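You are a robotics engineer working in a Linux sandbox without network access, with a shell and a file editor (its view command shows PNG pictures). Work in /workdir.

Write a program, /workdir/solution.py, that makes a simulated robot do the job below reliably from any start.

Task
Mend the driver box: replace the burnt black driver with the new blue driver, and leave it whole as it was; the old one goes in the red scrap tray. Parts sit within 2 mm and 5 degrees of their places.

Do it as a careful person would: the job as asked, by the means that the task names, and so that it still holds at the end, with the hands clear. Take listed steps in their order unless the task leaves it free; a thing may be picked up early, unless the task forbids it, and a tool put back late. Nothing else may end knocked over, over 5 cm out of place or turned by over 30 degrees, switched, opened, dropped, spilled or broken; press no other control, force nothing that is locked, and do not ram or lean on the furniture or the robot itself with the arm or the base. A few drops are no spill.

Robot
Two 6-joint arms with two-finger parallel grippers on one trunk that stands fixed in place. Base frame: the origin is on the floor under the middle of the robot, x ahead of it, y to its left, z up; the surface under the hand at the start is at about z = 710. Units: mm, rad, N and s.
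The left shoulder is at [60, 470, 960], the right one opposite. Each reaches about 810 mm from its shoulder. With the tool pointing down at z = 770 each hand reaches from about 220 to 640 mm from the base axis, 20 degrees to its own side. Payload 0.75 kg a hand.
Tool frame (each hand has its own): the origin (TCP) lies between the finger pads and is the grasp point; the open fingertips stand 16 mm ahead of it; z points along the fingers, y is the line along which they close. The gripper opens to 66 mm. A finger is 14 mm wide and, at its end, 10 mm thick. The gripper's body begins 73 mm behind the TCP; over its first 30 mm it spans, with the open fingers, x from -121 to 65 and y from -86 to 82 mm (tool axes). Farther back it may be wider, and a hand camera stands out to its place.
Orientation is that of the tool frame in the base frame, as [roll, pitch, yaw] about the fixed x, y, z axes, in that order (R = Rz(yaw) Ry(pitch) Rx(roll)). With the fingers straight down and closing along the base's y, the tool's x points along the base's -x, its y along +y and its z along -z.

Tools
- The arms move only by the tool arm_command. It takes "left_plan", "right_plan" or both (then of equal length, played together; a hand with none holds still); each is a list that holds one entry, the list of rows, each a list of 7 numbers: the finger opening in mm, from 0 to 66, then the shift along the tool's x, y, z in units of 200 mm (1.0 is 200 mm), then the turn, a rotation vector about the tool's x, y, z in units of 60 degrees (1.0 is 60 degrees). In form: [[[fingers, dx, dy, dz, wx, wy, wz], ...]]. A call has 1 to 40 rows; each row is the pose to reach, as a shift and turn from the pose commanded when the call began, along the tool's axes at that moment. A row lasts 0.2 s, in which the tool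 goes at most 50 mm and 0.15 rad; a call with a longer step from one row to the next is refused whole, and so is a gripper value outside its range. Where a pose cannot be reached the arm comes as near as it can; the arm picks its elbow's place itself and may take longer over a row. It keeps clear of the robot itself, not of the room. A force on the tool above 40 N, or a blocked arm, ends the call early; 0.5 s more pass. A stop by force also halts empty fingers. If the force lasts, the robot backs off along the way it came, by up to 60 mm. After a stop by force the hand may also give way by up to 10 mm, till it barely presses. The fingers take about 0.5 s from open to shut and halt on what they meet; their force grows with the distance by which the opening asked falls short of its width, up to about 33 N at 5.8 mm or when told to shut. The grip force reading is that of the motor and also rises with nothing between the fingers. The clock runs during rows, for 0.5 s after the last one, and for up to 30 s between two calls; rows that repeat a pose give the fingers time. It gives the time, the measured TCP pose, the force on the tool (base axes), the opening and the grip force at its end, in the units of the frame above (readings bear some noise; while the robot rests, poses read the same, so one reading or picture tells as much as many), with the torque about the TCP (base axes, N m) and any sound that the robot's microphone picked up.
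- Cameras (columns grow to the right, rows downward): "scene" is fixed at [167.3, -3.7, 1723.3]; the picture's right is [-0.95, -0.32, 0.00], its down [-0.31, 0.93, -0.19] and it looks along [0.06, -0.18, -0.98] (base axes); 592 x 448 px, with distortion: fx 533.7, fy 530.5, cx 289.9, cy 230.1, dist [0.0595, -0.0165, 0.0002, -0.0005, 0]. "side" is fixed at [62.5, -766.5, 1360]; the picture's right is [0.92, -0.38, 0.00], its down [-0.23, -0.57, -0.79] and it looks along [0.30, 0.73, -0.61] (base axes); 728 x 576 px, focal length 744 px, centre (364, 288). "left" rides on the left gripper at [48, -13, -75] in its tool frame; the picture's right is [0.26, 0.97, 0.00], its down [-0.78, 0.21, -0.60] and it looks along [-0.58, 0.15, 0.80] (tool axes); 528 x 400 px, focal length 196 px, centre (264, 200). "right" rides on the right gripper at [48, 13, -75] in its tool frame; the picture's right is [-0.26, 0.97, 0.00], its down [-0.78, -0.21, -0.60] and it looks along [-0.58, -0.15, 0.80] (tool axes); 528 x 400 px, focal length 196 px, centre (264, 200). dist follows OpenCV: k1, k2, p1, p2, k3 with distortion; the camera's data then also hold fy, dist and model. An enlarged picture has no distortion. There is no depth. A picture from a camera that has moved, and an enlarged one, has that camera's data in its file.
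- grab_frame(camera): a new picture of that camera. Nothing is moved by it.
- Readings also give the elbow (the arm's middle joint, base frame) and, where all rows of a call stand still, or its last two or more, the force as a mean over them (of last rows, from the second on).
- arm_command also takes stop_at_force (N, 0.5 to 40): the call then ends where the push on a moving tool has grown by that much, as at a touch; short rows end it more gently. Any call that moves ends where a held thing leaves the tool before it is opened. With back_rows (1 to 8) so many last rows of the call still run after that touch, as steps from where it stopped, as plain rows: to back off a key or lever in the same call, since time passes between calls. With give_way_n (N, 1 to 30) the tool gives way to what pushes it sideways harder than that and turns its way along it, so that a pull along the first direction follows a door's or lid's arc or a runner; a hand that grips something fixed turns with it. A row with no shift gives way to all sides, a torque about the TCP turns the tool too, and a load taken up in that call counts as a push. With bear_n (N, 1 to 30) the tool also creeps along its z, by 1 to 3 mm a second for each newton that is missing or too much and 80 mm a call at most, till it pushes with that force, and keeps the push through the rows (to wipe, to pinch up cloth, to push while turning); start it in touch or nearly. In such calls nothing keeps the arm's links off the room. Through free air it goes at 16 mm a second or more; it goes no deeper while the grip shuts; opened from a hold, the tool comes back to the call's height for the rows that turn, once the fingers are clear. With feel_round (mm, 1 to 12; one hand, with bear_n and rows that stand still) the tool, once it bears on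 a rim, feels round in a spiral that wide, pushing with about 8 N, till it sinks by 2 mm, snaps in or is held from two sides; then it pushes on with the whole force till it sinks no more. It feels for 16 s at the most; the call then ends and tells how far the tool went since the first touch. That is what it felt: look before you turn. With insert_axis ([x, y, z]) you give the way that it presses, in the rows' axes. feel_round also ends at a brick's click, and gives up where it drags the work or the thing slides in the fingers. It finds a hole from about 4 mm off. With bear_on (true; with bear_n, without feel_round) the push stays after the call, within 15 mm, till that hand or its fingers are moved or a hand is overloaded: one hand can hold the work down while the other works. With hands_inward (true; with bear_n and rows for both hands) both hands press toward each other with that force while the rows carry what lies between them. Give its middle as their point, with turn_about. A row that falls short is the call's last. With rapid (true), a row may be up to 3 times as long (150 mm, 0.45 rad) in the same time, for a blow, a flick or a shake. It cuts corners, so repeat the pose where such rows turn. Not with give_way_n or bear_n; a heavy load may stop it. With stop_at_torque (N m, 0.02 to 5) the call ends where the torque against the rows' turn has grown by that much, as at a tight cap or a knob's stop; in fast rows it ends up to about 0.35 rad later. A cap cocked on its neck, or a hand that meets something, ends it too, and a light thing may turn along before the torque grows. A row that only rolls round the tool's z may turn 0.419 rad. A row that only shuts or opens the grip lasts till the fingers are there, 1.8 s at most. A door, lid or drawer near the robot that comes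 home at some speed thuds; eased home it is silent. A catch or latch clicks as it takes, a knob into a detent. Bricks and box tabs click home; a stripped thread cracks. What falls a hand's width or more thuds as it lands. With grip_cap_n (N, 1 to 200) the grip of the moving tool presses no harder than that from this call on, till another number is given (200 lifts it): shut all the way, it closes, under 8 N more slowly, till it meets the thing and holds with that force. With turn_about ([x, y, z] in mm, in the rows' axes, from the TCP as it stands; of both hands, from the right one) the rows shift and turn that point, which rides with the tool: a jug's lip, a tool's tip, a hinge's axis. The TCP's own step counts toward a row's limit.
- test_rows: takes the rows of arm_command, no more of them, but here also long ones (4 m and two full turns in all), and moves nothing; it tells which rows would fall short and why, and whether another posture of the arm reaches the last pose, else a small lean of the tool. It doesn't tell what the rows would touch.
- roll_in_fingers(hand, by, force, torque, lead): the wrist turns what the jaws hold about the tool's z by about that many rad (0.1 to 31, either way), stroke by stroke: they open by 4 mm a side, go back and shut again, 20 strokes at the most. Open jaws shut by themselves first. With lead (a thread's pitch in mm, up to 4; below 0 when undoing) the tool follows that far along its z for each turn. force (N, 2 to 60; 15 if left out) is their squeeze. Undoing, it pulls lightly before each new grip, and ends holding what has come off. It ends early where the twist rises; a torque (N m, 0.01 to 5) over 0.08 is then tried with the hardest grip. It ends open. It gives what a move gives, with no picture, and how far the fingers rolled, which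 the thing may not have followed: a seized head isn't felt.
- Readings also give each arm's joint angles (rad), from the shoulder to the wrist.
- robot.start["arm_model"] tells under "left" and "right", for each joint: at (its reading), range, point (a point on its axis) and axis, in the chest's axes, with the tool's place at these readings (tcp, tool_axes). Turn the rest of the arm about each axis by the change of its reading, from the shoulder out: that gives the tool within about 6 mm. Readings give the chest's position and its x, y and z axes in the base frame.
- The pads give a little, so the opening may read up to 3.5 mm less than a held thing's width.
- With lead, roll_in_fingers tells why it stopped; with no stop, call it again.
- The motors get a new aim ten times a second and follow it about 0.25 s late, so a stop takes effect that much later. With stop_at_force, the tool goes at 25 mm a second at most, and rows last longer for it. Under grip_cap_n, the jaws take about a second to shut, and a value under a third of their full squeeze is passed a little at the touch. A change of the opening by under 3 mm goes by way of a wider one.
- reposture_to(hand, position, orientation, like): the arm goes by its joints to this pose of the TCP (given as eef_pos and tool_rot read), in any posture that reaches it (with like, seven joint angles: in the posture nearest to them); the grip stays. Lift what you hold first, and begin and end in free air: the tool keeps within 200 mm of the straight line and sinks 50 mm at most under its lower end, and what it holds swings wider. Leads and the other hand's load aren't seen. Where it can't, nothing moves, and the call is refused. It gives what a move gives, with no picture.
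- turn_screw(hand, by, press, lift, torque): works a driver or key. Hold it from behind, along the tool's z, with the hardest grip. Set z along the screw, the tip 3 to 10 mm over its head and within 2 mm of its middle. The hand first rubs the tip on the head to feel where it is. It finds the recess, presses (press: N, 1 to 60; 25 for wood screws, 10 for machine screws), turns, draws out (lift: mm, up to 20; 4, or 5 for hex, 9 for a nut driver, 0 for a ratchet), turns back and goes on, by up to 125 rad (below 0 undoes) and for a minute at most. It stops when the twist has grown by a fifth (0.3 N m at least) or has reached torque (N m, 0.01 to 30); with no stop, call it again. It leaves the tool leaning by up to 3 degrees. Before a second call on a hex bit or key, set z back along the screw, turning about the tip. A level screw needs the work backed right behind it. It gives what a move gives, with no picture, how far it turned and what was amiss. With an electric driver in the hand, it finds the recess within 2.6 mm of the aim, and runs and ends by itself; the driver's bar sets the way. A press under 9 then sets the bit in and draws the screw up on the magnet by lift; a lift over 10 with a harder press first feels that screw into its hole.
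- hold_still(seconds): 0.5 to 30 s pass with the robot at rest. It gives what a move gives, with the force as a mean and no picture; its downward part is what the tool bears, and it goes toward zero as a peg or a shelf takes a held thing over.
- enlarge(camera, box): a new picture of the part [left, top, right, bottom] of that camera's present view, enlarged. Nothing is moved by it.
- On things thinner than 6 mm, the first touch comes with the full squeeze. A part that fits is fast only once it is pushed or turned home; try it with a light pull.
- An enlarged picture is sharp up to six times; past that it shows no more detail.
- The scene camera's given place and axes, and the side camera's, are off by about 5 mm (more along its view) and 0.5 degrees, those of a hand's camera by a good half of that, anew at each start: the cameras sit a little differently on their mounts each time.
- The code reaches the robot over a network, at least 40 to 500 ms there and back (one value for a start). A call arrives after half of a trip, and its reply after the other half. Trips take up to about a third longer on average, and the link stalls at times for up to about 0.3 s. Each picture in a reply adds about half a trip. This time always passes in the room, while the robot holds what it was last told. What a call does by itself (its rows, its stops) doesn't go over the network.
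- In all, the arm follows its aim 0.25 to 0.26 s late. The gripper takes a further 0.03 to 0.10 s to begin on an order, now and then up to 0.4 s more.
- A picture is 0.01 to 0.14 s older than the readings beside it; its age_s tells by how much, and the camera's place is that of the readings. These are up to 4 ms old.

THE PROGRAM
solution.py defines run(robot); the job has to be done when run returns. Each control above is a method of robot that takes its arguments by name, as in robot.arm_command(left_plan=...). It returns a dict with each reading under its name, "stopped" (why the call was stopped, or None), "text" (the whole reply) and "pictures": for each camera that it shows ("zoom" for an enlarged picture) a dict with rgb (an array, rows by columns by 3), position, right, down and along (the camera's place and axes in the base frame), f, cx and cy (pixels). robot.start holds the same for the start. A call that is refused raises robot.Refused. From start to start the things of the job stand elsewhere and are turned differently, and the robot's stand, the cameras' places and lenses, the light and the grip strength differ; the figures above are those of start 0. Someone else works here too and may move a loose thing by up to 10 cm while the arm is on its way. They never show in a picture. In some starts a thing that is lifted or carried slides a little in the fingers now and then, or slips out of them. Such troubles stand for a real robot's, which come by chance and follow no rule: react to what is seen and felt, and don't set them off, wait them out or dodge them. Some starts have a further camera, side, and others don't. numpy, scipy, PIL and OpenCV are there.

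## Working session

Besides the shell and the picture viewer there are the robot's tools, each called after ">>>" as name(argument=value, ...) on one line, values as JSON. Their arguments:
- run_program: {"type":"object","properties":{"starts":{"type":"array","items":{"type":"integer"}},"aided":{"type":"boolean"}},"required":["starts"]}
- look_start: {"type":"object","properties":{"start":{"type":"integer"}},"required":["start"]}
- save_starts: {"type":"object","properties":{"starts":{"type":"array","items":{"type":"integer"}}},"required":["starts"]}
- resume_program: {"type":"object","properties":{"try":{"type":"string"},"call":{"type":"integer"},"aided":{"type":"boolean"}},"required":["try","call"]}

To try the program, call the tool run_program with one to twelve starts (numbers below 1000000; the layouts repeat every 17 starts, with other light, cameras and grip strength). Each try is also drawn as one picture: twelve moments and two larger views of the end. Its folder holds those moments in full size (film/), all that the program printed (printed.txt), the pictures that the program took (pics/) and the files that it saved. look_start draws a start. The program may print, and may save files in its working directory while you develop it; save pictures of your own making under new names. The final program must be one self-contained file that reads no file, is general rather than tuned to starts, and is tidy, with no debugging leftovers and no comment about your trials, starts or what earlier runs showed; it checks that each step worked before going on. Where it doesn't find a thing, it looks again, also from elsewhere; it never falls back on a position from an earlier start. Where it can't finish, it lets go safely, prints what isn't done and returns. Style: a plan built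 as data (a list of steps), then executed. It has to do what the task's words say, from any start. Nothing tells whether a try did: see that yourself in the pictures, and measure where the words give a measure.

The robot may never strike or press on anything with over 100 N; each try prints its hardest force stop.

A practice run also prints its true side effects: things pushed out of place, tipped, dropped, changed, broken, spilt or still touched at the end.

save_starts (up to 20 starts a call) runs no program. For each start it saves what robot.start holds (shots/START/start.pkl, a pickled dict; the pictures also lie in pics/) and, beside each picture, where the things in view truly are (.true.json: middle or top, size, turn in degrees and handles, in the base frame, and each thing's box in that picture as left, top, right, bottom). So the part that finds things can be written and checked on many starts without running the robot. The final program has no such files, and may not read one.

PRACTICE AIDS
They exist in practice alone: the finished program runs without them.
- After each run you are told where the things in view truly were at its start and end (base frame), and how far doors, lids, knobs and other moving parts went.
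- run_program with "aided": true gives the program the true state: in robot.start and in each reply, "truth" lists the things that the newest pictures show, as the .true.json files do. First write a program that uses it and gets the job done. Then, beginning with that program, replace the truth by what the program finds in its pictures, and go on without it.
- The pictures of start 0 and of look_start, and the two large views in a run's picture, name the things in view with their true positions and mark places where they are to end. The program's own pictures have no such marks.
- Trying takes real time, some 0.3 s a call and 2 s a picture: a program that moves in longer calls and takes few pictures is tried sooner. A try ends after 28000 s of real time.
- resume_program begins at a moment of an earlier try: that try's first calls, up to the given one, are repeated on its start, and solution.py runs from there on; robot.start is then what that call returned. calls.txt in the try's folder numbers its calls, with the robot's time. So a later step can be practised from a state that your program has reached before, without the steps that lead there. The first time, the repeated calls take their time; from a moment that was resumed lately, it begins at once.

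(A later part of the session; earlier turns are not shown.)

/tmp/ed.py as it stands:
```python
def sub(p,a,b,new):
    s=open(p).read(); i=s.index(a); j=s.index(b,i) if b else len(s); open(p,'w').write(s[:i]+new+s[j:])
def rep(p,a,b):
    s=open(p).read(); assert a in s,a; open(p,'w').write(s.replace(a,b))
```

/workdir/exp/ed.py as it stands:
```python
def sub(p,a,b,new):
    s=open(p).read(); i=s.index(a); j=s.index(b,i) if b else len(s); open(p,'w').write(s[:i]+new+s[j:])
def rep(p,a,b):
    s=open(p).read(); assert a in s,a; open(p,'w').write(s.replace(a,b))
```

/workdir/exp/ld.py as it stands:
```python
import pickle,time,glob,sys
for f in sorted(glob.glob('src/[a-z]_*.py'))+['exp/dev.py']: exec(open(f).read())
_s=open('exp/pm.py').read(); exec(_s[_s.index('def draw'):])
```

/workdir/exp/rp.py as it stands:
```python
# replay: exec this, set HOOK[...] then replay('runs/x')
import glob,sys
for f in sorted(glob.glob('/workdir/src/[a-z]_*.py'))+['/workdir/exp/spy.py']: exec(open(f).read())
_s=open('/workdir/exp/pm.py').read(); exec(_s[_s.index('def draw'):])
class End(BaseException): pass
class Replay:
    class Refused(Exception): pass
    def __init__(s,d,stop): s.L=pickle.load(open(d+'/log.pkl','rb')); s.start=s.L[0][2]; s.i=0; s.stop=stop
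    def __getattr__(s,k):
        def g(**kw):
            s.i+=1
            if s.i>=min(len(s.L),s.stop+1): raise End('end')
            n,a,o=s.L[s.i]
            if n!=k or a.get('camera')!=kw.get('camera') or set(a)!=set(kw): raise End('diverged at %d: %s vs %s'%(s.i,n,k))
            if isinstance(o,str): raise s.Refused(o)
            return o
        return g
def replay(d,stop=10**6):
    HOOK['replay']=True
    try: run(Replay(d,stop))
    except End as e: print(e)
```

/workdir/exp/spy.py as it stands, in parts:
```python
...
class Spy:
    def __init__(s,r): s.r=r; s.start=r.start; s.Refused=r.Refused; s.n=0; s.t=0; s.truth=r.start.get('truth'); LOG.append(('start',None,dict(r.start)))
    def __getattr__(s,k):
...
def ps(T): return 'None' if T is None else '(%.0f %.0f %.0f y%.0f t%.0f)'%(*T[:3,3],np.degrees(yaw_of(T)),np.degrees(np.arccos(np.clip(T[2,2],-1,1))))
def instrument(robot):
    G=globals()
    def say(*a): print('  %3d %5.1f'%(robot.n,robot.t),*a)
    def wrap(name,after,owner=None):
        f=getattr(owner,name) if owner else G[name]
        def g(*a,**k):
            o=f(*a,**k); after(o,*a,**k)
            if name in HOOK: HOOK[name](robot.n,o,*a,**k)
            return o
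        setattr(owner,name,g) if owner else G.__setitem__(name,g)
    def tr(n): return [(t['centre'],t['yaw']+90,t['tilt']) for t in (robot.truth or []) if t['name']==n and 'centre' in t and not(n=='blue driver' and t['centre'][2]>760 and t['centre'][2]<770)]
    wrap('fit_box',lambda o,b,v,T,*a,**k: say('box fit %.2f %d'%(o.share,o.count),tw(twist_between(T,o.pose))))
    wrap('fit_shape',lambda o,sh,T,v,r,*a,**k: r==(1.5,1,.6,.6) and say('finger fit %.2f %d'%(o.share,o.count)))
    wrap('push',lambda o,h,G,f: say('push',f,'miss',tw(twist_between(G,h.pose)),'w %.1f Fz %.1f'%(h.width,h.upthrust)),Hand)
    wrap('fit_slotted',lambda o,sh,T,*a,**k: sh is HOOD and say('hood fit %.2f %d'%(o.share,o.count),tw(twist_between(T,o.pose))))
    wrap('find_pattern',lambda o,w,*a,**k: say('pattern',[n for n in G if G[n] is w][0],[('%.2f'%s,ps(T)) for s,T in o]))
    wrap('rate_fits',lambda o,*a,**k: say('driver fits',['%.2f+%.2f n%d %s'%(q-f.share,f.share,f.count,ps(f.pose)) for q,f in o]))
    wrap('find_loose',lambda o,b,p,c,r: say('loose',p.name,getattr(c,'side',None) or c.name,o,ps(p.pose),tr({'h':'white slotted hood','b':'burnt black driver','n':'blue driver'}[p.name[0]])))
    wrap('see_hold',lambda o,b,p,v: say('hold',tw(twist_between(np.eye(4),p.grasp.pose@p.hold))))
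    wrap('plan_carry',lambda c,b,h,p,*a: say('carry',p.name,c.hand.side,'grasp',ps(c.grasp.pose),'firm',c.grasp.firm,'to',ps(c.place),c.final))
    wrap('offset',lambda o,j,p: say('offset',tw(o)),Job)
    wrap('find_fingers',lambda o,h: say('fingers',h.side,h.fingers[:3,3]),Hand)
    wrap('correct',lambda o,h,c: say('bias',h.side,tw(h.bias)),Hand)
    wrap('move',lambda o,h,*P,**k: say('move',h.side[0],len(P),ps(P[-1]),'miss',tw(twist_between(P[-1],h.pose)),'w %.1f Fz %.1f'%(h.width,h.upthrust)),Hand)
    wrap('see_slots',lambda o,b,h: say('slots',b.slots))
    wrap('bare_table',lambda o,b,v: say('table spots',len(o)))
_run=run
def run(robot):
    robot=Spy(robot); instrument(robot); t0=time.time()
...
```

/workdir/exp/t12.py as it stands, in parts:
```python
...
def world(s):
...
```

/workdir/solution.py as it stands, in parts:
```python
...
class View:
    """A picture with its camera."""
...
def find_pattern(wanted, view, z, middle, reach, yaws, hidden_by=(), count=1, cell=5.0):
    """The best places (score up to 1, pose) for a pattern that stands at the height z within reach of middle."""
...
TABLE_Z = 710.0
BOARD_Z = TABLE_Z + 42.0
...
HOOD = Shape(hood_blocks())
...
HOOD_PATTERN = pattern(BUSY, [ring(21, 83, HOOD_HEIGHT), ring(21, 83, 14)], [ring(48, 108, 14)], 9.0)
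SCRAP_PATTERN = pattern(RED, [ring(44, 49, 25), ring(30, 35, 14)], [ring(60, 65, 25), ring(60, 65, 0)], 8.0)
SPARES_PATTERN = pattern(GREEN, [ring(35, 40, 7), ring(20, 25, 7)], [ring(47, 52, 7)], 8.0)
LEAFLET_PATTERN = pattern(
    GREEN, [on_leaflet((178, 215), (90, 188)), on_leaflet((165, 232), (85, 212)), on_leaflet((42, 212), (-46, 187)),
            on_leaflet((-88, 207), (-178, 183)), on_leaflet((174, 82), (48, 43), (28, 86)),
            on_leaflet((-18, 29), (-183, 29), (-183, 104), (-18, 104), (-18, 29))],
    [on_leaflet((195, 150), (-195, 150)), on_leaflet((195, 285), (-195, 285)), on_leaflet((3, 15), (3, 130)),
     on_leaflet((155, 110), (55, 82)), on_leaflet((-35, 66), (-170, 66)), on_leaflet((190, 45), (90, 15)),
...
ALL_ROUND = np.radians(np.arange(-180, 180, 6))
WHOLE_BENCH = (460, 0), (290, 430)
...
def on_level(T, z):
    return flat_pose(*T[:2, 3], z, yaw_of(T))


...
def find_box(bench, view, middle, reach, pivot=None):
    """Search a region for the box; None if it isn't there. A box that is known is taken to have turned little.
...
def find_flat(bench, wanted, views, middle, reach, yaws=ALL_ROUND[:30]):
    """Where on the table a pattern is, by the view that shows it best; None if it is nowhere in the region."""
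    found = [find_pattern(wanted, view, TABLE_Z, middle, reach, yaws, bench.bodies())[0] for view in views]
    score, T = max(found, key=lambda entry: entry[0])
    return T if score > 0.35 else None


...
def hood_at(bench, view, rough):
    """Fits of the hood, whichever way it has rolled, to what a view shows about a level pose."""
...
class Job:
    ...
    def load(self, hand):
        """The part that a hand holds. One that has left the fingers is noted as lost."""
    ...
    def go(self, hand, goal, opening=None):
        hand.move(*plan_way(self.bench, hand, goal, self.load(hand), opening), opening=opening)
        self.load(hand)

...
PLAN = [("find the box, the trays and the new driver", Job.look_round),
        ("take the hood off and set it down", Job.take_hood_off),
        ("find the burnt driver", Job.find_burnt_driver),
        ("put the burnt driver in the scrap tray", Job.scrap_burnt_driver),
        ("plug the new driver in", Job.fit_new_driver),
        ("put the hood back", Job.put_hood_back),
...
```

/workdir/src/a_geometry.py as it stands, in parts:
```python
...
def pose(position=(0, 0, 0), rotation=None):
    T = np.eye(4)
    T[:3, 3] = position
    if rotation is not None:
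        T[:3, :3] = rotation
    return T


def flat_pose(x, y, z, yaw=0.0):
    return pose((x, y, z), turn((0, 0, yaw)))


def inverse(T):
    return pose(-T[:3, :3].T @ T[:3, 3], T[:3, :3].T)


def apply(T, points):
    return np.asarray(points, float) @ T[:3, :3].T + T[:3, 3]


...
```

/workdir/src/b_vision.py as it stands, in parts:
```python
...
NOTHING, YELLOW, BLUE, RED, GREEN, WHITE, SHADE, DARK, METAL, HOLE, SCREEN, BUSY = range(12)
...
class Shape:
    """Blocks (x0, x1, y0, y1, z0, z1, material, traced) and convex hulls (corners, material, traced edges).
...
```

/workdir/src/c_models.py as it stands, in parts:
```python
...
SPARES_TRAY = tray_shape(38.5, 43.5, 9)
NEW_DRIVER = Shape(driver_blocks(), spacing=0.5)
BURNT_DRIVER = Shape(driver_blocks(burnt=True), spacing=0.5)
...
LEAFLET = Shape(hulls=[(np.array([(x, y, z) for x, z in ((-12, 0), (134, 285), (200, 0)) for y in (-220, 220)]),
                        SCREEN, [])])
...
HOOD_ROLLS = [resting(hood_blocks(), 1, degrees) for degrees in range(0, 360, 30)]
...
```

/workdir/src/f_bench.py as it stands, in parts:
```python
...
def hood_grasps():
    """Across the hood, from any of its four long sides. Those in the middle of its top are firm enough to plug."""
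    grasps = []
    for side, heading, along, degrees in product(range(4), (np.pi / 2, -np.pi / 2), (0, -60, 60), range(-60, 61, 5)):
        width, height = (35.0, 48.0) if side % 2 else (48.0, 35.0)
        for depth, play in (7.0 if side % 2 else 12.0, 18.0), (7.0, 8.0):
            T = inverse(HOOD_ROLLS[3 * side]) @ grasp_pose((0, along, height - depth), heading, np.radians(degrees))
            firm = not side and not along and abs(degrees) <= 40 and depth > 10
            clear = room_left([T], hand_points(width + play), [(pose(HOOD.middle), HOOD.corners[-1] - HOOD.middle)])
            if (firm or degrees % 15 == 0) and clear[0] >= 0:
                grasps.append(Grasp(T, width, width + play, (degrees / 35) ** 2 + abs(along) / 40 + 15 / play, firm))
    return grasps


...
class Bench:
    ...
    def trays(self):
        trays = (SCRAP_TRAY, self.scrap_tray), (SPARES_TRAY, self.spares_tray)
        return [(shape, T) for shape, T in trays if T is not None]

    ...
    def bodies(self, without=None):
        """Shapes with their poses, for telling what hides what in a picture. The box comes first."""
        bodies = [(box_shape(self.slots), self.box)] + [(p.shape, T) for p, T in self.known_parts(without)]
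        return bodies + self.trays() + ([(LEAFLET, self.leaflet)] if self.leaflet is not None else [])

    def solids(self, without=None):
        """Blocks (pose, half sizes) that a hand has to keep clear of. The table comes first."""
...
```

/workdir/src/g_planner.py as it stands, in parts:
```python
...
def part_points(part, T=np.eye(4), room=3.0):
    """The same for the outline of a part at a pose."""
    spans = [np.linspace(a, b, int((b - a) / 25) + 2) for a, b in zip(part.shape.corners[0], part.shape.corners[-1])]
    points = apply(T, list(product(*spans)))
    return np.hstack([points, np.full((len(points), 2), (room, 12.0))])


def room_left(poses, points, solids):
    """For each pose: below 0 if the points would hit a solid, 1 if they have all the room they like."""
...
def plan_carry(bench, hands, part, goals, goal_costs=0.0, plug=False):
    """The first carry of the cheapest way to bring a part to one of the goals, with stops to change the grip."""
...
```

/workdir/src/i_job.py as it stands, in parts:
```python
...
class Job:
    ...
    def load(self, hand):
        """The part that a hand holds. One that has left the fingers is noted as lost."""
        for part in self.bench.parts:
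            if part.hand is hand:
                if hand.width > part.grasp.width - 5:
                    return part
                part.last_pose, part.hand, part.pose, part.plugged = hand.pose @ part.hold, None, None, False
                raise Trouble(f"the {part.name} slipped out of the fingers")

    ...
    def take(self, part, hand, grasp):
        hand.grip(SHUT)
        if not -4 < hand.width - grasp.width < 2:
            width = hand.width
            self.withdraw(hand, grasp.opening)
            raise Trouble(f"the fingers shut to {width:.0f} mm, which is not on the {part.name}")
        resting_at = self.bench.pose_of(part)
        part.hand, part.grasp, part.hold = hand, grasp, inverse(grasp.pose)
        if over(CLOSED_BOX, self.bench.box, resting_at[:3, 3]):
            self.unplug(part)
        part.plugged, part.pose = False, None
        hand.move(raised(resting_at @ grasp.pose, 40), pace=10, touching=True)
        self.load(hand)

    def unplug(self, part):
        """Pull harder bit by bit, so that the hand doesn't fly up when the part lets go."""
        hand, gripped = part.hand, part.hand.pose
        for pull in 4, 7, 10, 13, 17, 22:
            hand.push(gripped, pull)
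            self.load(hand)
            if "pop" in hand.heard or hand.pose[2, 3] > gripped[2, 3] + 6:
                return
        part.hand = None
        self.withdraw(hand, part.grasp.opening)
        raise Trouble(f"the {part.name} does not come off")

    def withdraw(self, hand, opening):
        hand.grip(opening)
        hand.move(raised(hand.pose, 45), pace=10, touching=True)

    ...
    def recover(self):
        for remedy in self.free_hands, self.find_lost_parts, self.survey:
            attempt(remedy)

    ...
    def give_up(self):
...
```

```bash
cd /workdir && python - <<'E'
exec(open('/workdir/exp/ed.py').read())
p='/workdir/src/i_job.py'
rep(p,"""        part.hand, part.grasp, part.hold = hand, grasp, inverse(grasp.pose)
""","""        part.hand, part.grasp, part.hold, part.plugged, part.pose = hand, grasp, inverse(grasp.pose), False, None
""")
rep(p,"        part.plugged, part.pose = False, None\n","")
rep(p,"        part.hand = None\n        self.withdraw(hand, part.grasp.opening)\n        raise","        part.hand, part.plugged = None, True\n        self.withdraw(hand, part.grasp.opening)\n        raise")
rep(p,"part.last_pose, part.hand, part.pose, part.plugged = hand.pose @ part.hold, None, None, False","part.last_pose, part.hand = hand.pose @ part.hold, None")
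E
cat > exp/t18.py <<'E'
__name__='x'
exec(open('exp/t12.py').read())
rng=np.random.default_rng(1)
for s in range(17):
    B,H,t=world(s); B.slots=('good',)*4; B.hood.plugged=False; B.spare.pose=None
    if s==0: print(len(B.hood.grasps))
    for roll in (6,3):
        while 1:
            T=flat_pose(*(B.box[:2,3]+rng.uniform((-150,-220),(150,220))),710,rng.normal(0,.5))@HOOD_ROLLS[roll]
            if room_left([T],part_points(B.hood,room=1),B.solids(B.hood)[1:])[0]>=0 and T[0,3]>B.box[0,3]-150: break
        B.hood.pose=T; t0=time.time(); out=[]
        for i in range(5):
            try: c=plan_carry(B,H,B.hood,[B.box],0,True)
            except Trouble as e: out.append(str(e)); break
            a,b=B.hood.pose@c.grasp.pose,c.place@c.grasp.pose
            out.append('%s pad y%.0f o%.0f tilt %.0f>%.0f (%.0f,%.0f) up%.0f'%(c.hand.side[0],apply(c.grasp.pose,(0,0,11))[1],c.grasp.opening,np.degrees(np.arccos(-a[2,2])),np.degrees(np.arccos(-b[2,2])),*c.place[:2,3],c.place[2,2])); B.hood.pose=c.place
            if c.final: break
        print(s,roll,np.round(T[:2,3]-B.box[:2,3]),' | '.join(out),'%.0fs'%(time.time()-t0))
E
python exp/t18.py
```

```text
408
0 6 [135. -83.] no hand can carry the hood from where it is 0s
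0 3 [ 81. -43.] r pad y0 o53 tilt 30>60 (351,-330) up0 | r pad y0 o66 tilt 60>30 (305,-60) up1 4s
1 6 [-142.  112.] r pad y0 o66 tilt 30>60 (500,-368) up0 | r pad y0 o66 tilt 60>30 (455,-60) up1 2s
1 3 [-132.   58.] l pad y0 o53 tilt 30>60 (342,245) up0 | l pad y0 o66 tilt 50>40 (455,-60) up1 2s
2 6 [96. 81.] l pad y60 o66 tilt 30>60 (450,166) up0 | l pad y0 o66 tilt 50>40 (355,-10) up1 2s
2 3 [ 96. -10.] l pad y60 o53 tilt 45>45 (480,184) up0 | l pad y0 o66 tilt 60>30 (355,-10) up1 1s
3 6 [101. -96.] l pad y0 o56 tilt 30>60 (439,295) up0 | l pad y0 o66 tilt 60>30 (305,40) up1 2s
3 3 [ 39. 196.] l pad y0 o53 tilt 30>60 (351,330) up0 | l pad y0 o66 tilt 60>30 (305,40) up1 3s
4 6 [  81. -127.] r pad y-60 o66 tilt 30>60 (465,87) up0 | l pad y0 o66 tilt 55>35 (305,-10) up1 4s
4 3 [-114.  -45.] no hand can carry the hood from where it is 0s
5 6 [-111.  -54.] r pad y0 o56 tilt 30>60 (535,17) up0 | l pad y0 o66 tilt 60>30 (405,-60) up1 1s
5 3 [ 65. 130.] l pad y0 o53 tilt 45>45 (535,53) up0 | r pad y0 o66 tilt 60>30 (500,-210) up1 | r pad y0 o66 tilt 0>0 (405,-60) up1 2s
6 6 [ 86. -90.] r pad y-60 o66 tilt 30>60 (500,-263) up0 | r pad y0 o66 tilt 50>40 (455,40) up1 3s
6 3 [-128.  110.] l pad y0 o53 tilt 45>45 (345,306) up0 | l pad y0 o66 tilt 60>30 (455,40) up1 1s
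7 6 [-142.  -23.] r pad y0 o66 tilt 30>60 (465,-297) up0 | r pad y0 o66 tilt 60>30 (405,-60) up1 1s
7 3 [-139.   43.] l pad y0 o53 tilt 30>60 (255,157) up0 | l pad y0 o53 tilt 45>45 (275,201) up0 | l pad y0 o66 tilt 60>30 (405,-60) up1 2s
8 6 [-140.  -31.] r pad y0 o66 tilt 30>60 (570,-18) up0 | l pad y0 o66 tilt 60>30 (455,-60) up1 1s
8 3 [-120.  -52.] r pad y0 o53 tilt 45>45 (570,-17) up0 | r pad y0 o66 tilt 60>30 (325,-70) up1 | r pad y0 o66 tilt 10>10 (455,-60) up1 2s
9 6 [-125. -125.] l pad y60 o56 tilt 30>60 (351,160) up0 | l pad y0 o66 tilt 55>35 (455,-60) up1 3s
9 3 [-140.  203.] l pad y0 o53 tilt 45>45 (360,193) up0 | r pad y0 o66 tilt 55>35 (455,-60) up1 2s
10 6 [-140.  135.] l pad y60 o66 tilt 45>45 (290,123) up0 | l pad y0 o66 tilt 50>40 (405,90) up1 3s
10 3 [109.  83.] l pad y60 o53 tilt 45>45 (290,123) up0 | l pad y0 o66 tilt 50>40 (405,90) up1 3s
11 6 [139.  64.] no hand can carry the hood from where it is 0s
11 3 [  84. -197.] r pad y-60 o53 tilt 30>60 (570,-18) up0 | l pad y0 o66 tilt 60>30 (325,-35) up1 | r pad y0 o66 tilt 15>15 (455,-10) up1 2s
12 6 [  92. -102.] l pad y60 o66 tilt 30>60 (421,265) up0 | l pad y0 o66 tilt 60>30 (355,40) up1 2s
12 3 [ 80. 108.] l pad y0 o53 tilt 30>60 (386,295) up0 | l pad y0 o66 tilt 55>35 (355,40) up1 4s
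13 6 [ 92. 146.] l pad y0 o66 tilt 45>45 (500,123) up0 | r pad y0 o66 tilt 60>30 (535,-315) up1 | r pad y0 o66 tilt 0>0 (455,-110) up1 3s
13 3 [ 81. 133.] l pad y0 o53 tilt 45>45 (500,123) up0 | r pad y0 o66 tilt 60>30 (535,-315) up1 | r pad y0 o66 tilt 0>0 (455,-110) up1 3s
14 6 [-120.  -10.] r pad y0 o66 tilt 30>60 (500,52) up0 | l pad y0 o66 tilt 55>35 (405,-60) up1 2s
14 3 [-126.   20.] l pad y-60 o53 tilt 30>60 (553,105) up0 | l pad y0 o66 tilt 50>40 (405,-60) up1 2s
15 6 [  92. -101.] r pad y-60 o66 tilt 30>60 (456,-265) up0 | r pad y0 o66 tilt 60>30 (355,-60) up1 2s
15 3 [ 73. 170.] l pad y0 o53 tilt 30>60 (307,245) up0 | l pad y0 o66 tilt 60>30 (355,-60) up1 2s
16 6 [ 121. -177.] r pad y0 o66 tilt 30>60 (421,-265) up0 | r pad y0 o66 tilt 60>30 (305,-60) up1 1s
16 3 [  67. -216.] r pad y0 o53 tilt 30>60 (351,-330) up0 | r pad y0 o66 tilt 60>30 (305,-60) up1 1s
```

```bash
cd /workdir && sed -i 's/firm = not side and not along and abs(degrees) <= 40 and depth > 10/firm = not side and not along and abs(degrees) <= 25 and depth > 10/' src/f_bench.py && python - <<'E'
exec(open('/workdir/exp/ed.py').read())
p='exp/spy.py'
rep(p,"            s.n+=1\n","""            s.n+=1
            if k=='arm_command' and s.inject is not None:
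                rows=list(kw.values())[0][0]; i=int(s.inject*(len(rows)-4)); print('   INJECT at row',i,'of',len(rows)); s.inject=None
                for r in rows[i:i+3]: r[0]=66.0
""")
rep(p,"s.n=0; s.t=0;","s.n=0; s.t=0; s.inject=None;")
rep(p,"_run=run\n","""    wrap('hood_at',lambda o,b,v,T: say('hood_at',ps(T),['%.2f n%d %s'%(f.share,f.count,ps(f.pose)) for f in o]))
    rng=np.random.default_rng(int(abs(sum(robot.start['left_eef_pos']))*1000)); count={}; go=Job.go
    def go2(j,hand,goal,opening=None):
        p=j.load(hand)
        if p and p.name in INJECT and not HOOK.get('replay'):
            key=(p.name,STEP[0]); count[key]=count.get(key,0)+1
            if count[key]==1: robot.inject=rng.uniform(*INJECT[p.name])
        return go(j,hand,goal,opening)
    Job.go=go2
    def mark(f,w):
        def g(j): STEP[0]=w; return f(j)
        return g
    PLAN[:]=[(w,mark(f,w)) for k,(w,f) in enumerate(PLAN) if k in STEPS]
STEP=[None]; INJECT={}; STEPS=range(7)
_run=run
""")
rep(p,"    wrap('fit_slotted',lambda o,sh,T,*a,**k: sh is HOOD and say(","    wrap('fit_slotted',lambda o,sh,T,v,r,l,*a,**k: sh is HOOD and l[3]<.1 and say(")
E
cat > mk.sh <<'E'
#!/bin/bash
# usage: mk.sh ['dev settings']  -> dev build (Spy + prints);  mk.sh clean -> final build
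cd /workdir
if [ "$1" = clean ]; then cat src/[a-z]_*.py > solution.py; else cat src/[a-z]_*.py exp/spy.py > solution.py; echo "$1" >> solution.py; fi
python -m py_compile solution.py && (python -m pyflakes solution.py 2>/dev/null | head); wc -l solution.py
E
./mk.sh "INJECT={'hood':(.1,.8)}; STEPS=(0,1,2,5)"
cat > exp/t19.py <<'E'
exec(open('exp/rp.py').read())
import io,contextlib
# hood finder on the old drop pictures
class Cam:
    def __init__(s,v): s.v=v
    def look(s,p=None): return s.v
__name__='x'
def truth(o): return {t['name']:t for t in o['truth'] if 'centre' in t}
instr=False
for d,near in(('015_start19',(380,120)),('012_start14',(480,-150)),('015_start24',(405,-60))):
    L=pickle.load(open('runs/%s/log.pkl'%d,'rb'))
    o=[o for k,a,o in L if k=='grab_frame' and a['camera']=='scene'][-1]; v=View(o['pictures']['scene']); t=truth(o)
    v0=View([o for k,a,o in L if k=='grab_frame' and a['camera']=='scene'][0]['pictures']['scene'])
    B=Bench(); B.box=on_level(find_box(B,v0,*WHOLE_BENCH).pose,BOARD_Z)
    B.scrap_tray=find_flat(B,SCRAP_PATTERN,[v0],*WHOLE_BENCH); B.spares_tray=find_flat(B,SPARES_PATTERN,[v0],*WHOLE_BENCH); B.leaflet=find_flat(B,LEAFLET_PATTERN,[v0],*WHOLE_BENCH,np.radians(range(-45,46,3)))
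    B.hood.plugged=False; B.hood.last_pose=flat_pose(*near,800); h=t['white slotted hood']; print(d,h['centre'],h['yaw']+90,h['tilt'],ps(B.box))
    t0=time.time(); pat=find_pattern(HOOD_PATTERN,v,TABLE_Z,near,(450,450),ALL_ROUND[:30],B.bodies(),4); print([('%.2f'%s,ps(T)) for s,T in pat],time.time()-t0)
    for T in [pat[0][1],pat[1][1],B.box]:
        t0=time.time(); print('  ',['%.2f n%d %s'%(f.share,f.count,ps(f.pose)) for f in hood_at(B,v,T)],'%.1f'%(time.time()-t0))
E
python exp/t19.py
```

```text
1909 solution.py
015_start19 [376.0, 196.0, 734.0] 97.0 176 (348 -10 752 y-0 t0)
[('0.69', '(375 200 710 y-84 t0)'), ('0.55', '(315 -175 710 y-174 t0)'), ('0.49', '(310 195 710 y-90 t0)'), ('0.48', '(300 5 710 y-180 t0)')] 0.32757043838500977
   ['0.58 n124 (367 209 716 y-81 t37)', '0.67 n135 (379 193 758 y96 t159)', '0.55 n72 (372 177 715 y-84 t24)', '0.88 n85 (370 202 698 y-82 t7)', '0.50 n66 (364 217 726 y-78 t57)'] 4.1
   ['0.27 n59 (307 -174 718 y177 t32)', '0.25 n60 (311 -168 707 y-179 t9)', '0.27 n55 (350 -181 729 y177 t61)', '0.36 n94 (322 -165 726 y-177 t25)', '0.25 n20 (318 -172 728 y171 t58)'] 3.7
   ['0.34 n73 (335 -33 745 y-0 t9)', '0.40 n91 (328 4 765 y1 t29)', '0.48 n56 (335 -17 783 y179 t176)', '0.34 n58 (395 -19 776 y3 t60)', '0.30 n77 (361 -7 770 y-1 t32)'] 3.3
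012_start14 [531.0, -229.0, 727.0] -1.0 180 (393 -55 752 y-0 t0)
[('0.64', '(515 -220 710 y-180 t0)'), ('0.59', '(180 0 710 y-180 t0)'), ('0.52', '(185 -65 710 y-180 t0)'), ('0.47', '(300 -565 710 y-168 t0)')] 0.31151509284973145
   ['0.97 n271 (519 -235 737 y-2 t179)', '0.87 n198 (517 -219 690 y179 t5)', '0.87 n129 (509 -226 744 y4 t151)', '0.77 n140 (533 -224 711 y-177 t26)', '0.60 n106 (490 -222 714 y173 t31)'] 4.6
   ['0.45 n198 (181 -3 723 y180 t10)', '0.33 n100 (181 14 740 y-0 t175)', '0.16 n43 (218 8 721 y-179 t31)', '0.24 n64 (200 1 730 y-178 t54)', '0.46 n61 (203 12 734 y-17 t91)'] 5.4
   ['0.26 n116 (381 -77 749 y-0 t4)', '0.23 n77 (414 -76 758 y-1 t33)', '0.29 n92 (376 -75 763 y1 t38)', '0.58 n45 (358 -63 777 y-102 t90)', '0.32 n51 (399 -64 775 y6 t62)'] 5.4
015_start24 [405.0, -60.0, 771.0] 0.0 0 (400 -61 752 y-0 t0)
[('0.56', '(190 -325 710 y-180 t0)'), ('0.55', '(190 -265 710 y-180 t0)'), ('0.54', '(190 -400 710 y-180 t0)'), ('0.52', '(190 -205 710 y-180 t0)')] 0.32626938819885254
   ['0.17 n41 (209 -356 705 y-180 t25)', '0.84 n79 (173 -350 728 y166 t88)', '0.84 n77 (208 -345 728 y-7 t92)', '0.17 n42 (210 -351 721 y179 t28)', '0.11 n25 (170 -336 721 y180 t30)'] 5.3
   ['0.17 n41 (209 -294 705 y180 t25)', '0.70 n82 (173 -288 727 y161 t89)', '0.76 n79 (208 -290 728 y-27 t91)', '0.16 n40 (211 -292 721 y180 t28)', '0.10 n25 (170 -286 721 y180 t30)'] 4.5
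   ['1.00 n368 (403 -61 749 y-0 t2)', '1.00 n351 (401 -61 749 y-0 t1)', '0.97 n329 (420 -61 754 y-0 t32)', '1.00 n352 (401 -61 749 y-0 t2)', '0.98 n157 (383 -60 809 y-180 t144)'] 5.3
```

```bash
cd /workdir && python - <<'E'
exec(open('/workdir/exp/ed.py').read())
rep('src/c_models.py',"NEW_DRIVER = Shape(","PLATFORM = Shape([(-500, 188, -999, 999, 0, 835, SCREEN, False)])\nNEW_DRIVER = Shape(")
p='src/f_bench.py'
rep(p,"""        return bodies + self.trays() + ([(LEAFLET, self.leaflet)] if self.leaflet is not None else [])
""","""        bodies += self.trays() + [(PLATFORM, np.eye(4)), (LEAFLET, self.leaflet)]
        return [(shape, T) for shape, T in bodies if T is not None]
""")
E
./mk.sh "INJECT={'hood':(.1,.8)}; STEPS=(0,1,2,5)"
```

```text
1911 solution.py
```

>>> run_program(starts=[24,19,2,5], aided=true)

```text
start 24: the program crashed; ended at 99 s after 37 calls; force stops 0; side effects: none; picture: runs/016_start24/film.png
truly, at the start (base frame, mm): blue driver middle [405.0, -3.0, 768.0], turned -90.0 degrees; blue driver middle [405.0, -41.0, 768.0], turned -90.0 degrees; blue driver middle [491.0, -83.0, 722.0], turned 146.0 degrees; blue driver middle [405.0, -117.0, 768.0], turned -90.0 degrees; white slotted hood middle [405.0, -60.0, 770.0], turned -90.0 degrees; burnt black driver middle [405.0, -79.0, 768.0], turned -90.0 degrees; red scrap tray top [355.0, -260.0, 714.0], turned -90.0 degrees; red scrap tray middle [355.0, -260.0, 722.0], turned -90.0 degrees; green spares tray middle [355.0, 130.0, 714.0], turned -90.0 degrees; stepper driver box middle [405.0, -60.0, 736.0], turned -90.0 degrees; leaflet middle [631.0, -68.0, 843.0], turned -89.0 degrees
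truly, at the end (base frame, mm): blue driver middle [405.0, -3.0, 768.0], turned -90.0 degrees; blue driver middle [405.0, -41.0, 768.0], turned -90.0 degrees; blue driver middle [491.0, -83.0, 722.0], turned 146.0 degrees; blue driver middle [405.0, -117.0, 768.0], turned -90.0 degrees; white slotted hood middle [498.0, -248.0, 734.0], turned -95.0 degrees; burnt black driver middle [405.0, -79.0, 768.0], turned -90.0 degrees; red scrap tray top [355.0, -260.0, 714.0], turned -90.0 degrees; red scrap tray middle [355.0, -260.0, 722.0], turned -90.0 degrees; green spares tray middle [355.0, 130.0, 714.0], turned -90.0 degrees; stepper driver box middle [405.0, -60.0, 736.0], turned -90.0 degrees
move r 1 (400 -61 800 y90 t175) miss [1.4 0.4 3.0 | 0.5 -0.4 -0.2] w 66.1 Fz -1.0
   26  72.5 move r 1 (400 -61 786 y90 t175) miss [0.6 0.3 0.3 | 0.2 -0.1 0.2] w 66.1 Fz 2.0
   27  73.5 move r 1 (401 -61 786 y90 t175) miss [-0.3 -0.5 -0.1 | -0.2 0.1 0.0] w 66.1 Fz -0.9
   [29] ['heard: pop'] None
   29  78.0 push 4 miss [0.5 0.3 2.8 | 0.0 0.1 0.0] w 47.6 Fz -5.9
   30  79.6 move r 1 (400 -61 826 y90 t175) miss [-2.0 -1.4 -3.0 | -0.2 0.1 0.2] w 47.6 Fz -2.9
   31  79.6 hood fit 0.91 425 [-0.0 1.0 0.4 | -0.2 -0.1 -0.2]
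   31  79.6 hold [-0.0 1.0 0.4 | -0.2 -0.1 -0.2]
   31  79.6 carry hood right grasp (0 -2 34 y90 t175) firm True to (470 -341 710 y0 t0) True
   INJECT at row 9 of 18
   32  85.3 move r 14 (471 -343 789 y90 t175) miss [-0.7 2.0 0.1 | 1.0 -0.2 -0.2] w 0.0 Fz 1.5
trouble: the hood slipped out of the fingers
   33  86.3 move r 1 (470 -341 789 y90 t174) miss [-1.2 -0.5 -0.1 | -0.4 0.5 -0.1] w 0.0 Fz -1.2
   35  89.2 move r 1 (469 -341 824 y90 t174) miss [-0.4 0.5 1.8 | -0.2 0.1 0.2] w 8.1 Fz -4.3
   37  98.6 move r 20 (300 -340 1020 y-130 t155) miss [-1.7 -2.3 7.0 | -0.1 -1.0 -0.0] w 8.1 Fz 0.8
calls 37 pics 14 robot time 98.6 real 164 cpu 28
Traceback (most recent call last):
  File "solution.py", line 1907, in run
    try: _run(robot)
         ~~~~^^^^^^^
  File "solution.py", line 1831, in run
    job.recover()
    ~~~~~~~~~~~^^
  File "solution.py", line 1790, in recover
    attempt(remedy)
    ~~~~~~~^^^^^^^^
  File "solution.py", line 1809, in attempt
    action(*arguments)
    ~~~~~~^^^^^^^^^^^^
  File "solution.py", line 1786, in find_lost_parts
    self.search(part)
    ~~~~~~~~~~~^^^^^^
  File "solution.py", line 1534, in search
    if any(find_loose(bench, part, camera, 450) for camera in self.cameras):
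       ~~~^^^^^^^^^^^^^^^^^^^^^^^^^^^^^^^^^^^^^^^^^^^^^^^^^^^^^^^^^^^^^^^^^
  File "solution.py", line 1534, in <genexpr>
    if any(find_loose(bench, part, camera, 450) for camera in self.cameras):
           ~~~~~~~~~~^^^^^^^^^^^^^^^^^^^^^^^^^^
  File "solution.py", line 1870, in g
    o=f(*a,**k); after(o,*a,**k)
  File "solution.py", line 1399, in find_loose
    seen = (find_hood if part is bench.hood else find_driver)(bench, part, camera, near, reach)
TypeError: find_hood() takes 4 positional arguments but 5 were given

start 19: the program crashed; ended at 127 s after 41 calls; force stops 0; side effects: none; picture: runs/016_start19/film.png
truly, at the start (base frame, mm): blue driver middle [355.0, 47.0, 768.0], turned -90.0 degrees; blue driver middle [355.0, 9.0, 768.0], turned -90.0 degrees; blue driver middle [481.0, -77.0, 722.0], turned 46.0 degrees; blue driver middle [355.0, -67.0, 768.0], turned -90.0 degrees; white slotted hood middle [355.0, -10.0, 770.0], turned -90.0 degrees; burnt black driver middle [355.0, -29.0, 768.0], turned -90.0 degrees; red scrap tray top [305.0, -210.0, 714.0], turned -90.0 degrees; red scrap tray middle [305.0, -210.0, 722.0], turned -90.0 degrees; stepper driver box middle [355.0, -10.0, 736.0], turned -90.0 degrees; green spares tray middle [305.0, 180.0, 714.0], turned -90.0 degrees; leaflet middle [660.0, -89.0, 843.0], turned -92.0 degrees
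truly, at the end (base frame, mm): blue driver middle [356.0, 46.0, 768.0], turned -90.0 degrees; blue driver middle [356.0, 8.0, 768.0], turned -90.0 degrees; blue driver middle [481.0, -77.0, 722.0], turned 46.0 degrees; blue driver middle [356.0, -68.0, 768.0], turned -90.0 degrees; white slotted hood middle [454.0, 83.0, 727.0], turned -58.0 degrees; burnt black driver middle [356.0, -30.0, 768.0], turned -90.0 degrees; red scrap tray top [305.0, -210.0, 714.0], turned -90.0 degrees; red scrap tray middle [305.0, -210.0, 722.0], turned -90.0 degrees; green spares tray middle [305.0, 180.0, 714.0], turned -90.0 degrees; stepper driver box middle [356.0, -11.0, 736.0], turned -90.0 degrees
z -3.0
   35  99.3 move l 1 (348 -8 826 y90 t170) miss [-0.0 -0.0 -1.4 | 0.0 0.0 -0.3] w 47.2 Fz -3.1
   36  99.3 hood fit 0.23 116 [0.9 19.5 -0.3 | -2.0 -1.0 0.8]
   36  99.3 hood fit 0.85 459 [0.3 8.9 -2.4 | 9.3 -0.2 0.4]
   36  99.3 hood fit 0.85 460 [0.2 3.8 -1.8 | 0.7 -0.2 0.4]
   36  99.3 hood fit 0.78 436 [0.3 -11.2 -2.0 | -7.8 -0.2 0.4]
   36  99.3 hood fit 0.85 459 [0.3 9.9 3.5 | 9.3 -0.2 0.4]
   36  99.3 hood fit 0.85 460 [0.3 4.9 4.1 | 0.7 -0.2 0.4]
   36  99.3 hood fit 0.30 149 [0.2 16.1 1.1 | 1.2 -0.4 -0.2]
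   36  99.3 hold [0.2 3.8 -1.8 | 0.7 -0.2 0.4]
   36  99.3 carry hood left grasp (-0 -2 36 y90 t169) firm True to (383 200 710 y180 t0) True
   INJECT at row 5 of 34
   37 113.6 move l 16 (383 202 791 y-90 t169) miss [-0.5 -1.4 4.1 | -0.4 0.3 -0.0] w 0.0 Fz 1.6
trouble: the hood slipped out of the fingers
   38 114.8 move l 1 (383 200 795 y-91 t170) miss [0.9 -0.2 -0.3 | -0.1 -0.2 0.1] w 0.0 Fz -0.7
   40 118.4 move l 1 (384 200 830 y-90 t170) miss [-0.5 0.6 -1.7 | -0.1 -0.1 0.4] w 7.8 Fz -3.7
   41 127.1 move l 21 (300 340 1020 y130 t155) miss [0.2 1.3 1.6 | -0.8 -1.1 0.7] w 7.8 Fz 2.5
calls 41 pics 15 robot time 127.1 real 201 cpu 37
Traceback (most recent call last):
  File "solution.py", line 1907, in run
    try: _run(robot)
         ~~~~^^^^^^^
  File "solution.py", line 1831, in run
    job.recover()
    ~~~~~~~~~~~^^
  File "solution.py", line 1790, in recover
    attempt(remedy)
    ~~~~~~~^^^^^^^^
  File "solution.py", line 1809, in attempt
    action(*arguments)
    ~~~~~~^^^^^^^^^^^^
  File "solution.py", line 1786, in find_lost_parts
    self.search(part)
    ~~~~~~~~~~~^^^^^^
  File "solution.py", line 1534, in search
    if any(find_loose(bench, part, camera, 450) for camera in self.cameras):
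       ~~~^^^^^^^^^^^^^^^^^^^^^^^^^^^^^^^^^^^^^^^^^^^^^^^^^^^^^^^^^^^^^^^^^
  File "solution.py", line 1534, in <genexpr>
    if any(find_loose(bench, part, camera, 450) for camera in self.cameras):
           ~~~~~~~~~~^^^^^^^^^^^^^^^^^^^^^^^^^^
  File "solution.py", line 1870, in g
    o=f(*a,**k); after(o,*a,**k)
  File "solution.py", line 1399, in find_loose
    seen = (find_hood if part is bench.hood else find_driver)(bench, part, camera, near, reach)
TypeError: find_hood() takes 4 positional arguments but 5 were given

start 2: the program crashed; ended at 113 s after 35 calls; force stops 0; side effects: none; picture: runs/016_start2/film.png
truly, at the start (base frame, mm): blue driver middle [355.0, 47.0, 768.0], turned -90.0 degrees; blue driver middle [355.0, 9.0, 768.0], turned -90.0 degrees; blue driver middle [481.0, -77.0, 722.0], turned 46.0 degrees; blue driver middle [355.0, -67.0, 768.0], turned -90.0 degrees; white slotted hood middle [355.0, -10.0, 770.0], turned -90.0 degrees; burnt black driver middle [355.0, -29.0, 768.0], turned -90.0 degrees; red scrap tray top [305.0, -210.0, 714.0], turned -90.0 degrees; red scrap tray middle [305.0, -210.0, 722.0], turned -90.0 degrees; stepper driver box middle [355.0, -10.0, 736.0], turned -90.0 degrees; green spares tray middle [305.0, 180.0, 714.0], turned -90.0 degrees; leaflet middle [660.0, -89.0, 843.0], turned -92.0 degrees
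truly, at the end (base frame, mm): blue driver middle [355.0, 47.0, 768.0], turned -90.0 degrees; blue driver middle [355.0, 9.0, 768.0], turned -90.0 degrees; blue driver middle [481.0, -77.0, 722.0], turned 46.0 degrees; blue driver middle [355.0, -67.0, 768.0], turned -90.0 degrees; white slotted hood middle [358.0, 186.0, 735.0], turned 32.0 degrees; burnt black driver middle [355.0, -29.0, 768.0], turned -90.0 degrees; red scrap tray top [305.0, -210.0, 714.0], turned -90.0 degrees; red scrap tray middle [305.0, -210.0, 722.0], turned -90.0 degrees; green spares tray middle [305.0, 180.0, 714.0], turned -90.0 degrees; stepper driver box middle [355.0, -10.0, 736.0], turned -90.0 degrees
78.7 move l 1 (347 -11 800 y90 t170) miss [-1.2 1.7 -5.3 | 0.8 0.5 -0.1] w 66.2 Fz -3.1
   25  80.1 move l 1 (347 -10 785 y90 t170) miss [1.0 -0.8 1.7 | -0.1 -0.3 -0.2] w 66.2 Fz 3.1
   26  81.4 move l 1 (347 -11 787 y90 t170) miss [-0.5 0.9 0.0 | 0.3 0.4 -0.1] w 66.2 Fz -1.8
   [28] ['heard: pop'] None
   28  86.5 push 4 miss [0.4 -0.7 2.6 | 0.2 -0.1 0.0] w 47.5 Fz -5.7
   29  88.4 move l 1 (347 -11 826 y90 t170) miss [0.1 1.0 -1.5 | 0.1 0.2 -0.1] w 47.5 Fz -4.0
   30  88.4 hood fit 0.88 485 [0.0 0.3 -1.0 | -0.0 0.2 0.3]
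   30  88.4 hold [0.0 0.3 -1.0 | -0.0 0.2 0.3]
   30  88.4 carry hood left grasp (-0 2 35 y90 t170) firm True to (382 197 710 y180 t0) True
   INJECT at row 22 of 34
   31  99.0 move l 16 (382 196 790 y-90 t170) miss [1.3 -1.0 3.0 | -0.6 0.1 0.1] w 0.1 Fz 2.4
trouble: the hood slipped out of the fingers
   32 100.3 move l 1 (383 195 793 y-90 t171) miss [-0.1 0.2 -0.2 | -0.0 -0.0 0.1] w 0.1 Fz -1.9
   34 104.0 move l 1 (383 195 828 y-90 t171) miss [-1.1 1.6 -0.1 | 0.2 -0.2 0.3] w 8.1 Fz -3.3
   35 112.7 move l 21 (300 340 1020 y130 t155) miss [-1.9 1.5 4.9 | -0.9 -1.2 0.3] w 8.1 Fz 1.6
calls 35 pics 15 robot time 112.7 real 181 cpu 32
Traceback (most recent call last):
  File "solution.py", line 1907, in run
    try: _run(robot)
         ~~~~^^^^^^^
  File "solution.py", line 1831, in run
    job.recover()
    ~~~~~~~~~~~^^
  File "solution.py", line 1790, in recover
    attempt(remedy)
    ~~~~~~~^^^^^^^^
  File "solution.py", line 1809, in attempt
    action(*arguments)
    ~~~~~~^^^^^^^^^^^^
  File "solution.py", line 1786, in find_lost_parts
    self.search(part)
    ~~~~~~~~~~~^^^^^^
  File "solution.py", line 1534, in search
    if any(find_loose(bench, part, camera, 450) for camera in self.cameras):
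       ~~~^^^^^^^^^^^^^^^^^^^^^^^^^^^^^^^^^^^^^^^^^^^^^^^^^^^^^^^^^^^^^^^^^
  File "solution.py", line 1534, in <genexpr>
    if any(find_loose(bench, part, camera, 450) for camera in self.cameras):
           ~~~~~~~~~~^^^^^^^^^^^^^^^^^^^^^^^^^^
  File "solution.py", line 1870, in g
    o=f(*a,**k); after(o,*a,**k)
  File "solution.py", line 1399, in find_loose
    seen = (find_hood if part is bench.hood else find_driver)(bench, part, camera, near, reach)
TypeError: find_hood() takes 4 positional arguments but 5 were given

start 5: the program crashed; ended at 111 s after 36 calls; force stops 0; side effects: none; picture: runs/016_start5/film.png
truly, at the start (base frame, mm): blue driver middle [405.0, -3.0, 768.0], turned -90.0 degrees; blue driver middle [405.0, -41.0, 768.0], turned -90.0 degrees; blue driver middle [448.0, 95.0, 722.0], turned 3.0 degrees; blue driver middle [405.0, -117.0, 768.0], turned -90.0 degrees; white slotted hood middle [405.0, -60.0, 770.0], turned -90.0 degrees; burnt black driver middle [405.0, -79.0, 768.0], turned -90.0 degrees; red scrap tray top [355.0, -260.0, 714.0], turned -90.0 degrees; red scrap tray middle [355.0, -260.0, 722.0], turned -90.0 degrees; stepper driver box middle [405.0, -60.0, 736.0], turned -90.0 degrees; green spares tray middle [355.0, 130.0, 714.0], turned -90.0 degrees; leaflet middle [710.0, -147.0, 843.0], turned -86.0 degrees
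truly, at the end (base frame, mm): blue driver middle [405.0, -3.0, 768.0], turned -90.0 degrees; blue driver middle [405.0, -41.0, 768.0], turned -90.0 degrees; blue driver middle [448.0, 95.0, 722.0], turned 3.0 degrees; blue driver middle [405.0, -117.0, 768.0], turned -90.0 degrees; white slotted hood middle [462.0, -78.0, 772.0], turned -139.0 degrees; burnt black driver middle [405.0, -79.0, 768.0], turned -90.0 degrees; red scrap tray top [355.0, -260.0, 714.0], turned -90.0 degrees; red scrap tray middle [355.0, -260.0, 722.0], turned -90.0 degrees; green spares tray middle [355.0, 130.0, 714.0], turned -90.0 degrees; stepper driver box middle [405.0, -60.0, 736.0], turned -90.0 degrees
3 | 0.6 0.3 -0.1]
   25  80.1 bias right [3.5 -24.2 2.1 | -0.7 -0.4 3.6]
   26  83.7 move r 1 (408 -74 786 y-90 t180) miss [0.8 0.2 1.0 | 0.0 -0.2 0.2] w 65.8 Fz 1.1
   27  84.8 move r 1 (409 -74 787 y-90 t180) miss [-0.1 1.6 0.6 | 0.3 -0.0 -0.1] w 65.8 Fz -1.0
   [29] ['heard: pop'] None
   29  89.5 push 4 miss [0.6 0.2 3.7 | -0.1 0.1 -0.1] w 47.6 Fz -5.1
   30  91.2 move r 1 (408 -74 826 y-90 t180) miss [-1.3 -1.5 -5.6 | -0.5 0.5 0.1] w 47.6 Fz -3.6
   31  91.2 hood fit 0.96 480 [-0.2 -11.2 -1.2 | -0.5 0.4 0.0]
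   31  91.2 hold [-0.1 -11.2 -1.3 | -0.5 0.4 0.0]
   31  91.2 carry hood right grasp (-0 11 35 y-90 t179) firm True to (512 -209 710 y180 t0) True
   INJECT at row 5 of 32
   32 100.1 move r 15 (512 -220 790 y90 t179) miss [-0.5 2.4 2.3 | 0.8 0.1 -0.1] w 0.0 Fz 2.0
trouble: the hood slipped out of the fingers
   33 101.2 move r 1 (511 -217 793 y90 t179) miss [-0.3 -0.7 -0.1 | -0.2 0.1 -0.1] w 0.0 Fz 0.8
   35 104.7 move r 1 (511 -218 828 y90 t179) miss [-1.5 -1.4 -4.6 | -0.5 0.5 0.1] w 8.1 Fz -2.6
   36 111.1 move r 25 (300 -340 1020 y-130 t155) miss [-1.0 -1.3 3.4 | 0.5 -1.0 0.1] w 8.1 Fz 1.5
calls 36 pics 17 robot time 111.1 real 183 cpu 36
Traceback (most recent call last):
  File "solution.py", line 1907, in run
    try: _run(robot)
         ~~~~^^^^^^^
  File "solution.py", line 1831, in run
    job.recover()
    ~~~~~~~~~~~^^
  File "solution.py", line 1790, in recover
    attempt(remedy)
    ~~~~~~~^^^^^^^^
  File "solution.py", line 1809, in attempt
    action(*arguments)
    ~~~~~~^^^^^^^^^^^^
  File "solution.py", line 1786, in find_lost_parts
    self.search(part)
    ~~~~~~~~~~~^^^^^^
  File "solution.py", line 1534, in search
    if any(find_loose(bench, part, camera, 450) for camera in self.cameras):
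       ~~~^^^^^^^^^^^^^^^^^^^^^^^^^^^^^^^^^^^^^^^^^^^^^^^^^^^^^^^^^^^^^^^^^
  File "solution.py", line 1534, in <genexpr>
    if any(find_loose(bench, part, camera, 450) for camera in self.cameras):
           ~~~~~~~~~~^^^^^^^^^^^^^^^^^^^^^^^^^^
  File "solution.py", line 1870, in g
    o=f(*a,**k); after(o,*a,**k)
  File "solution.py", line 1399, in find_loose
    seen = (find_hood if part is bench.hood else find_driver)(bench, part, camera, near, reach)
TypeError: find_hood() takes 4 positional arguments but 5 were given
```

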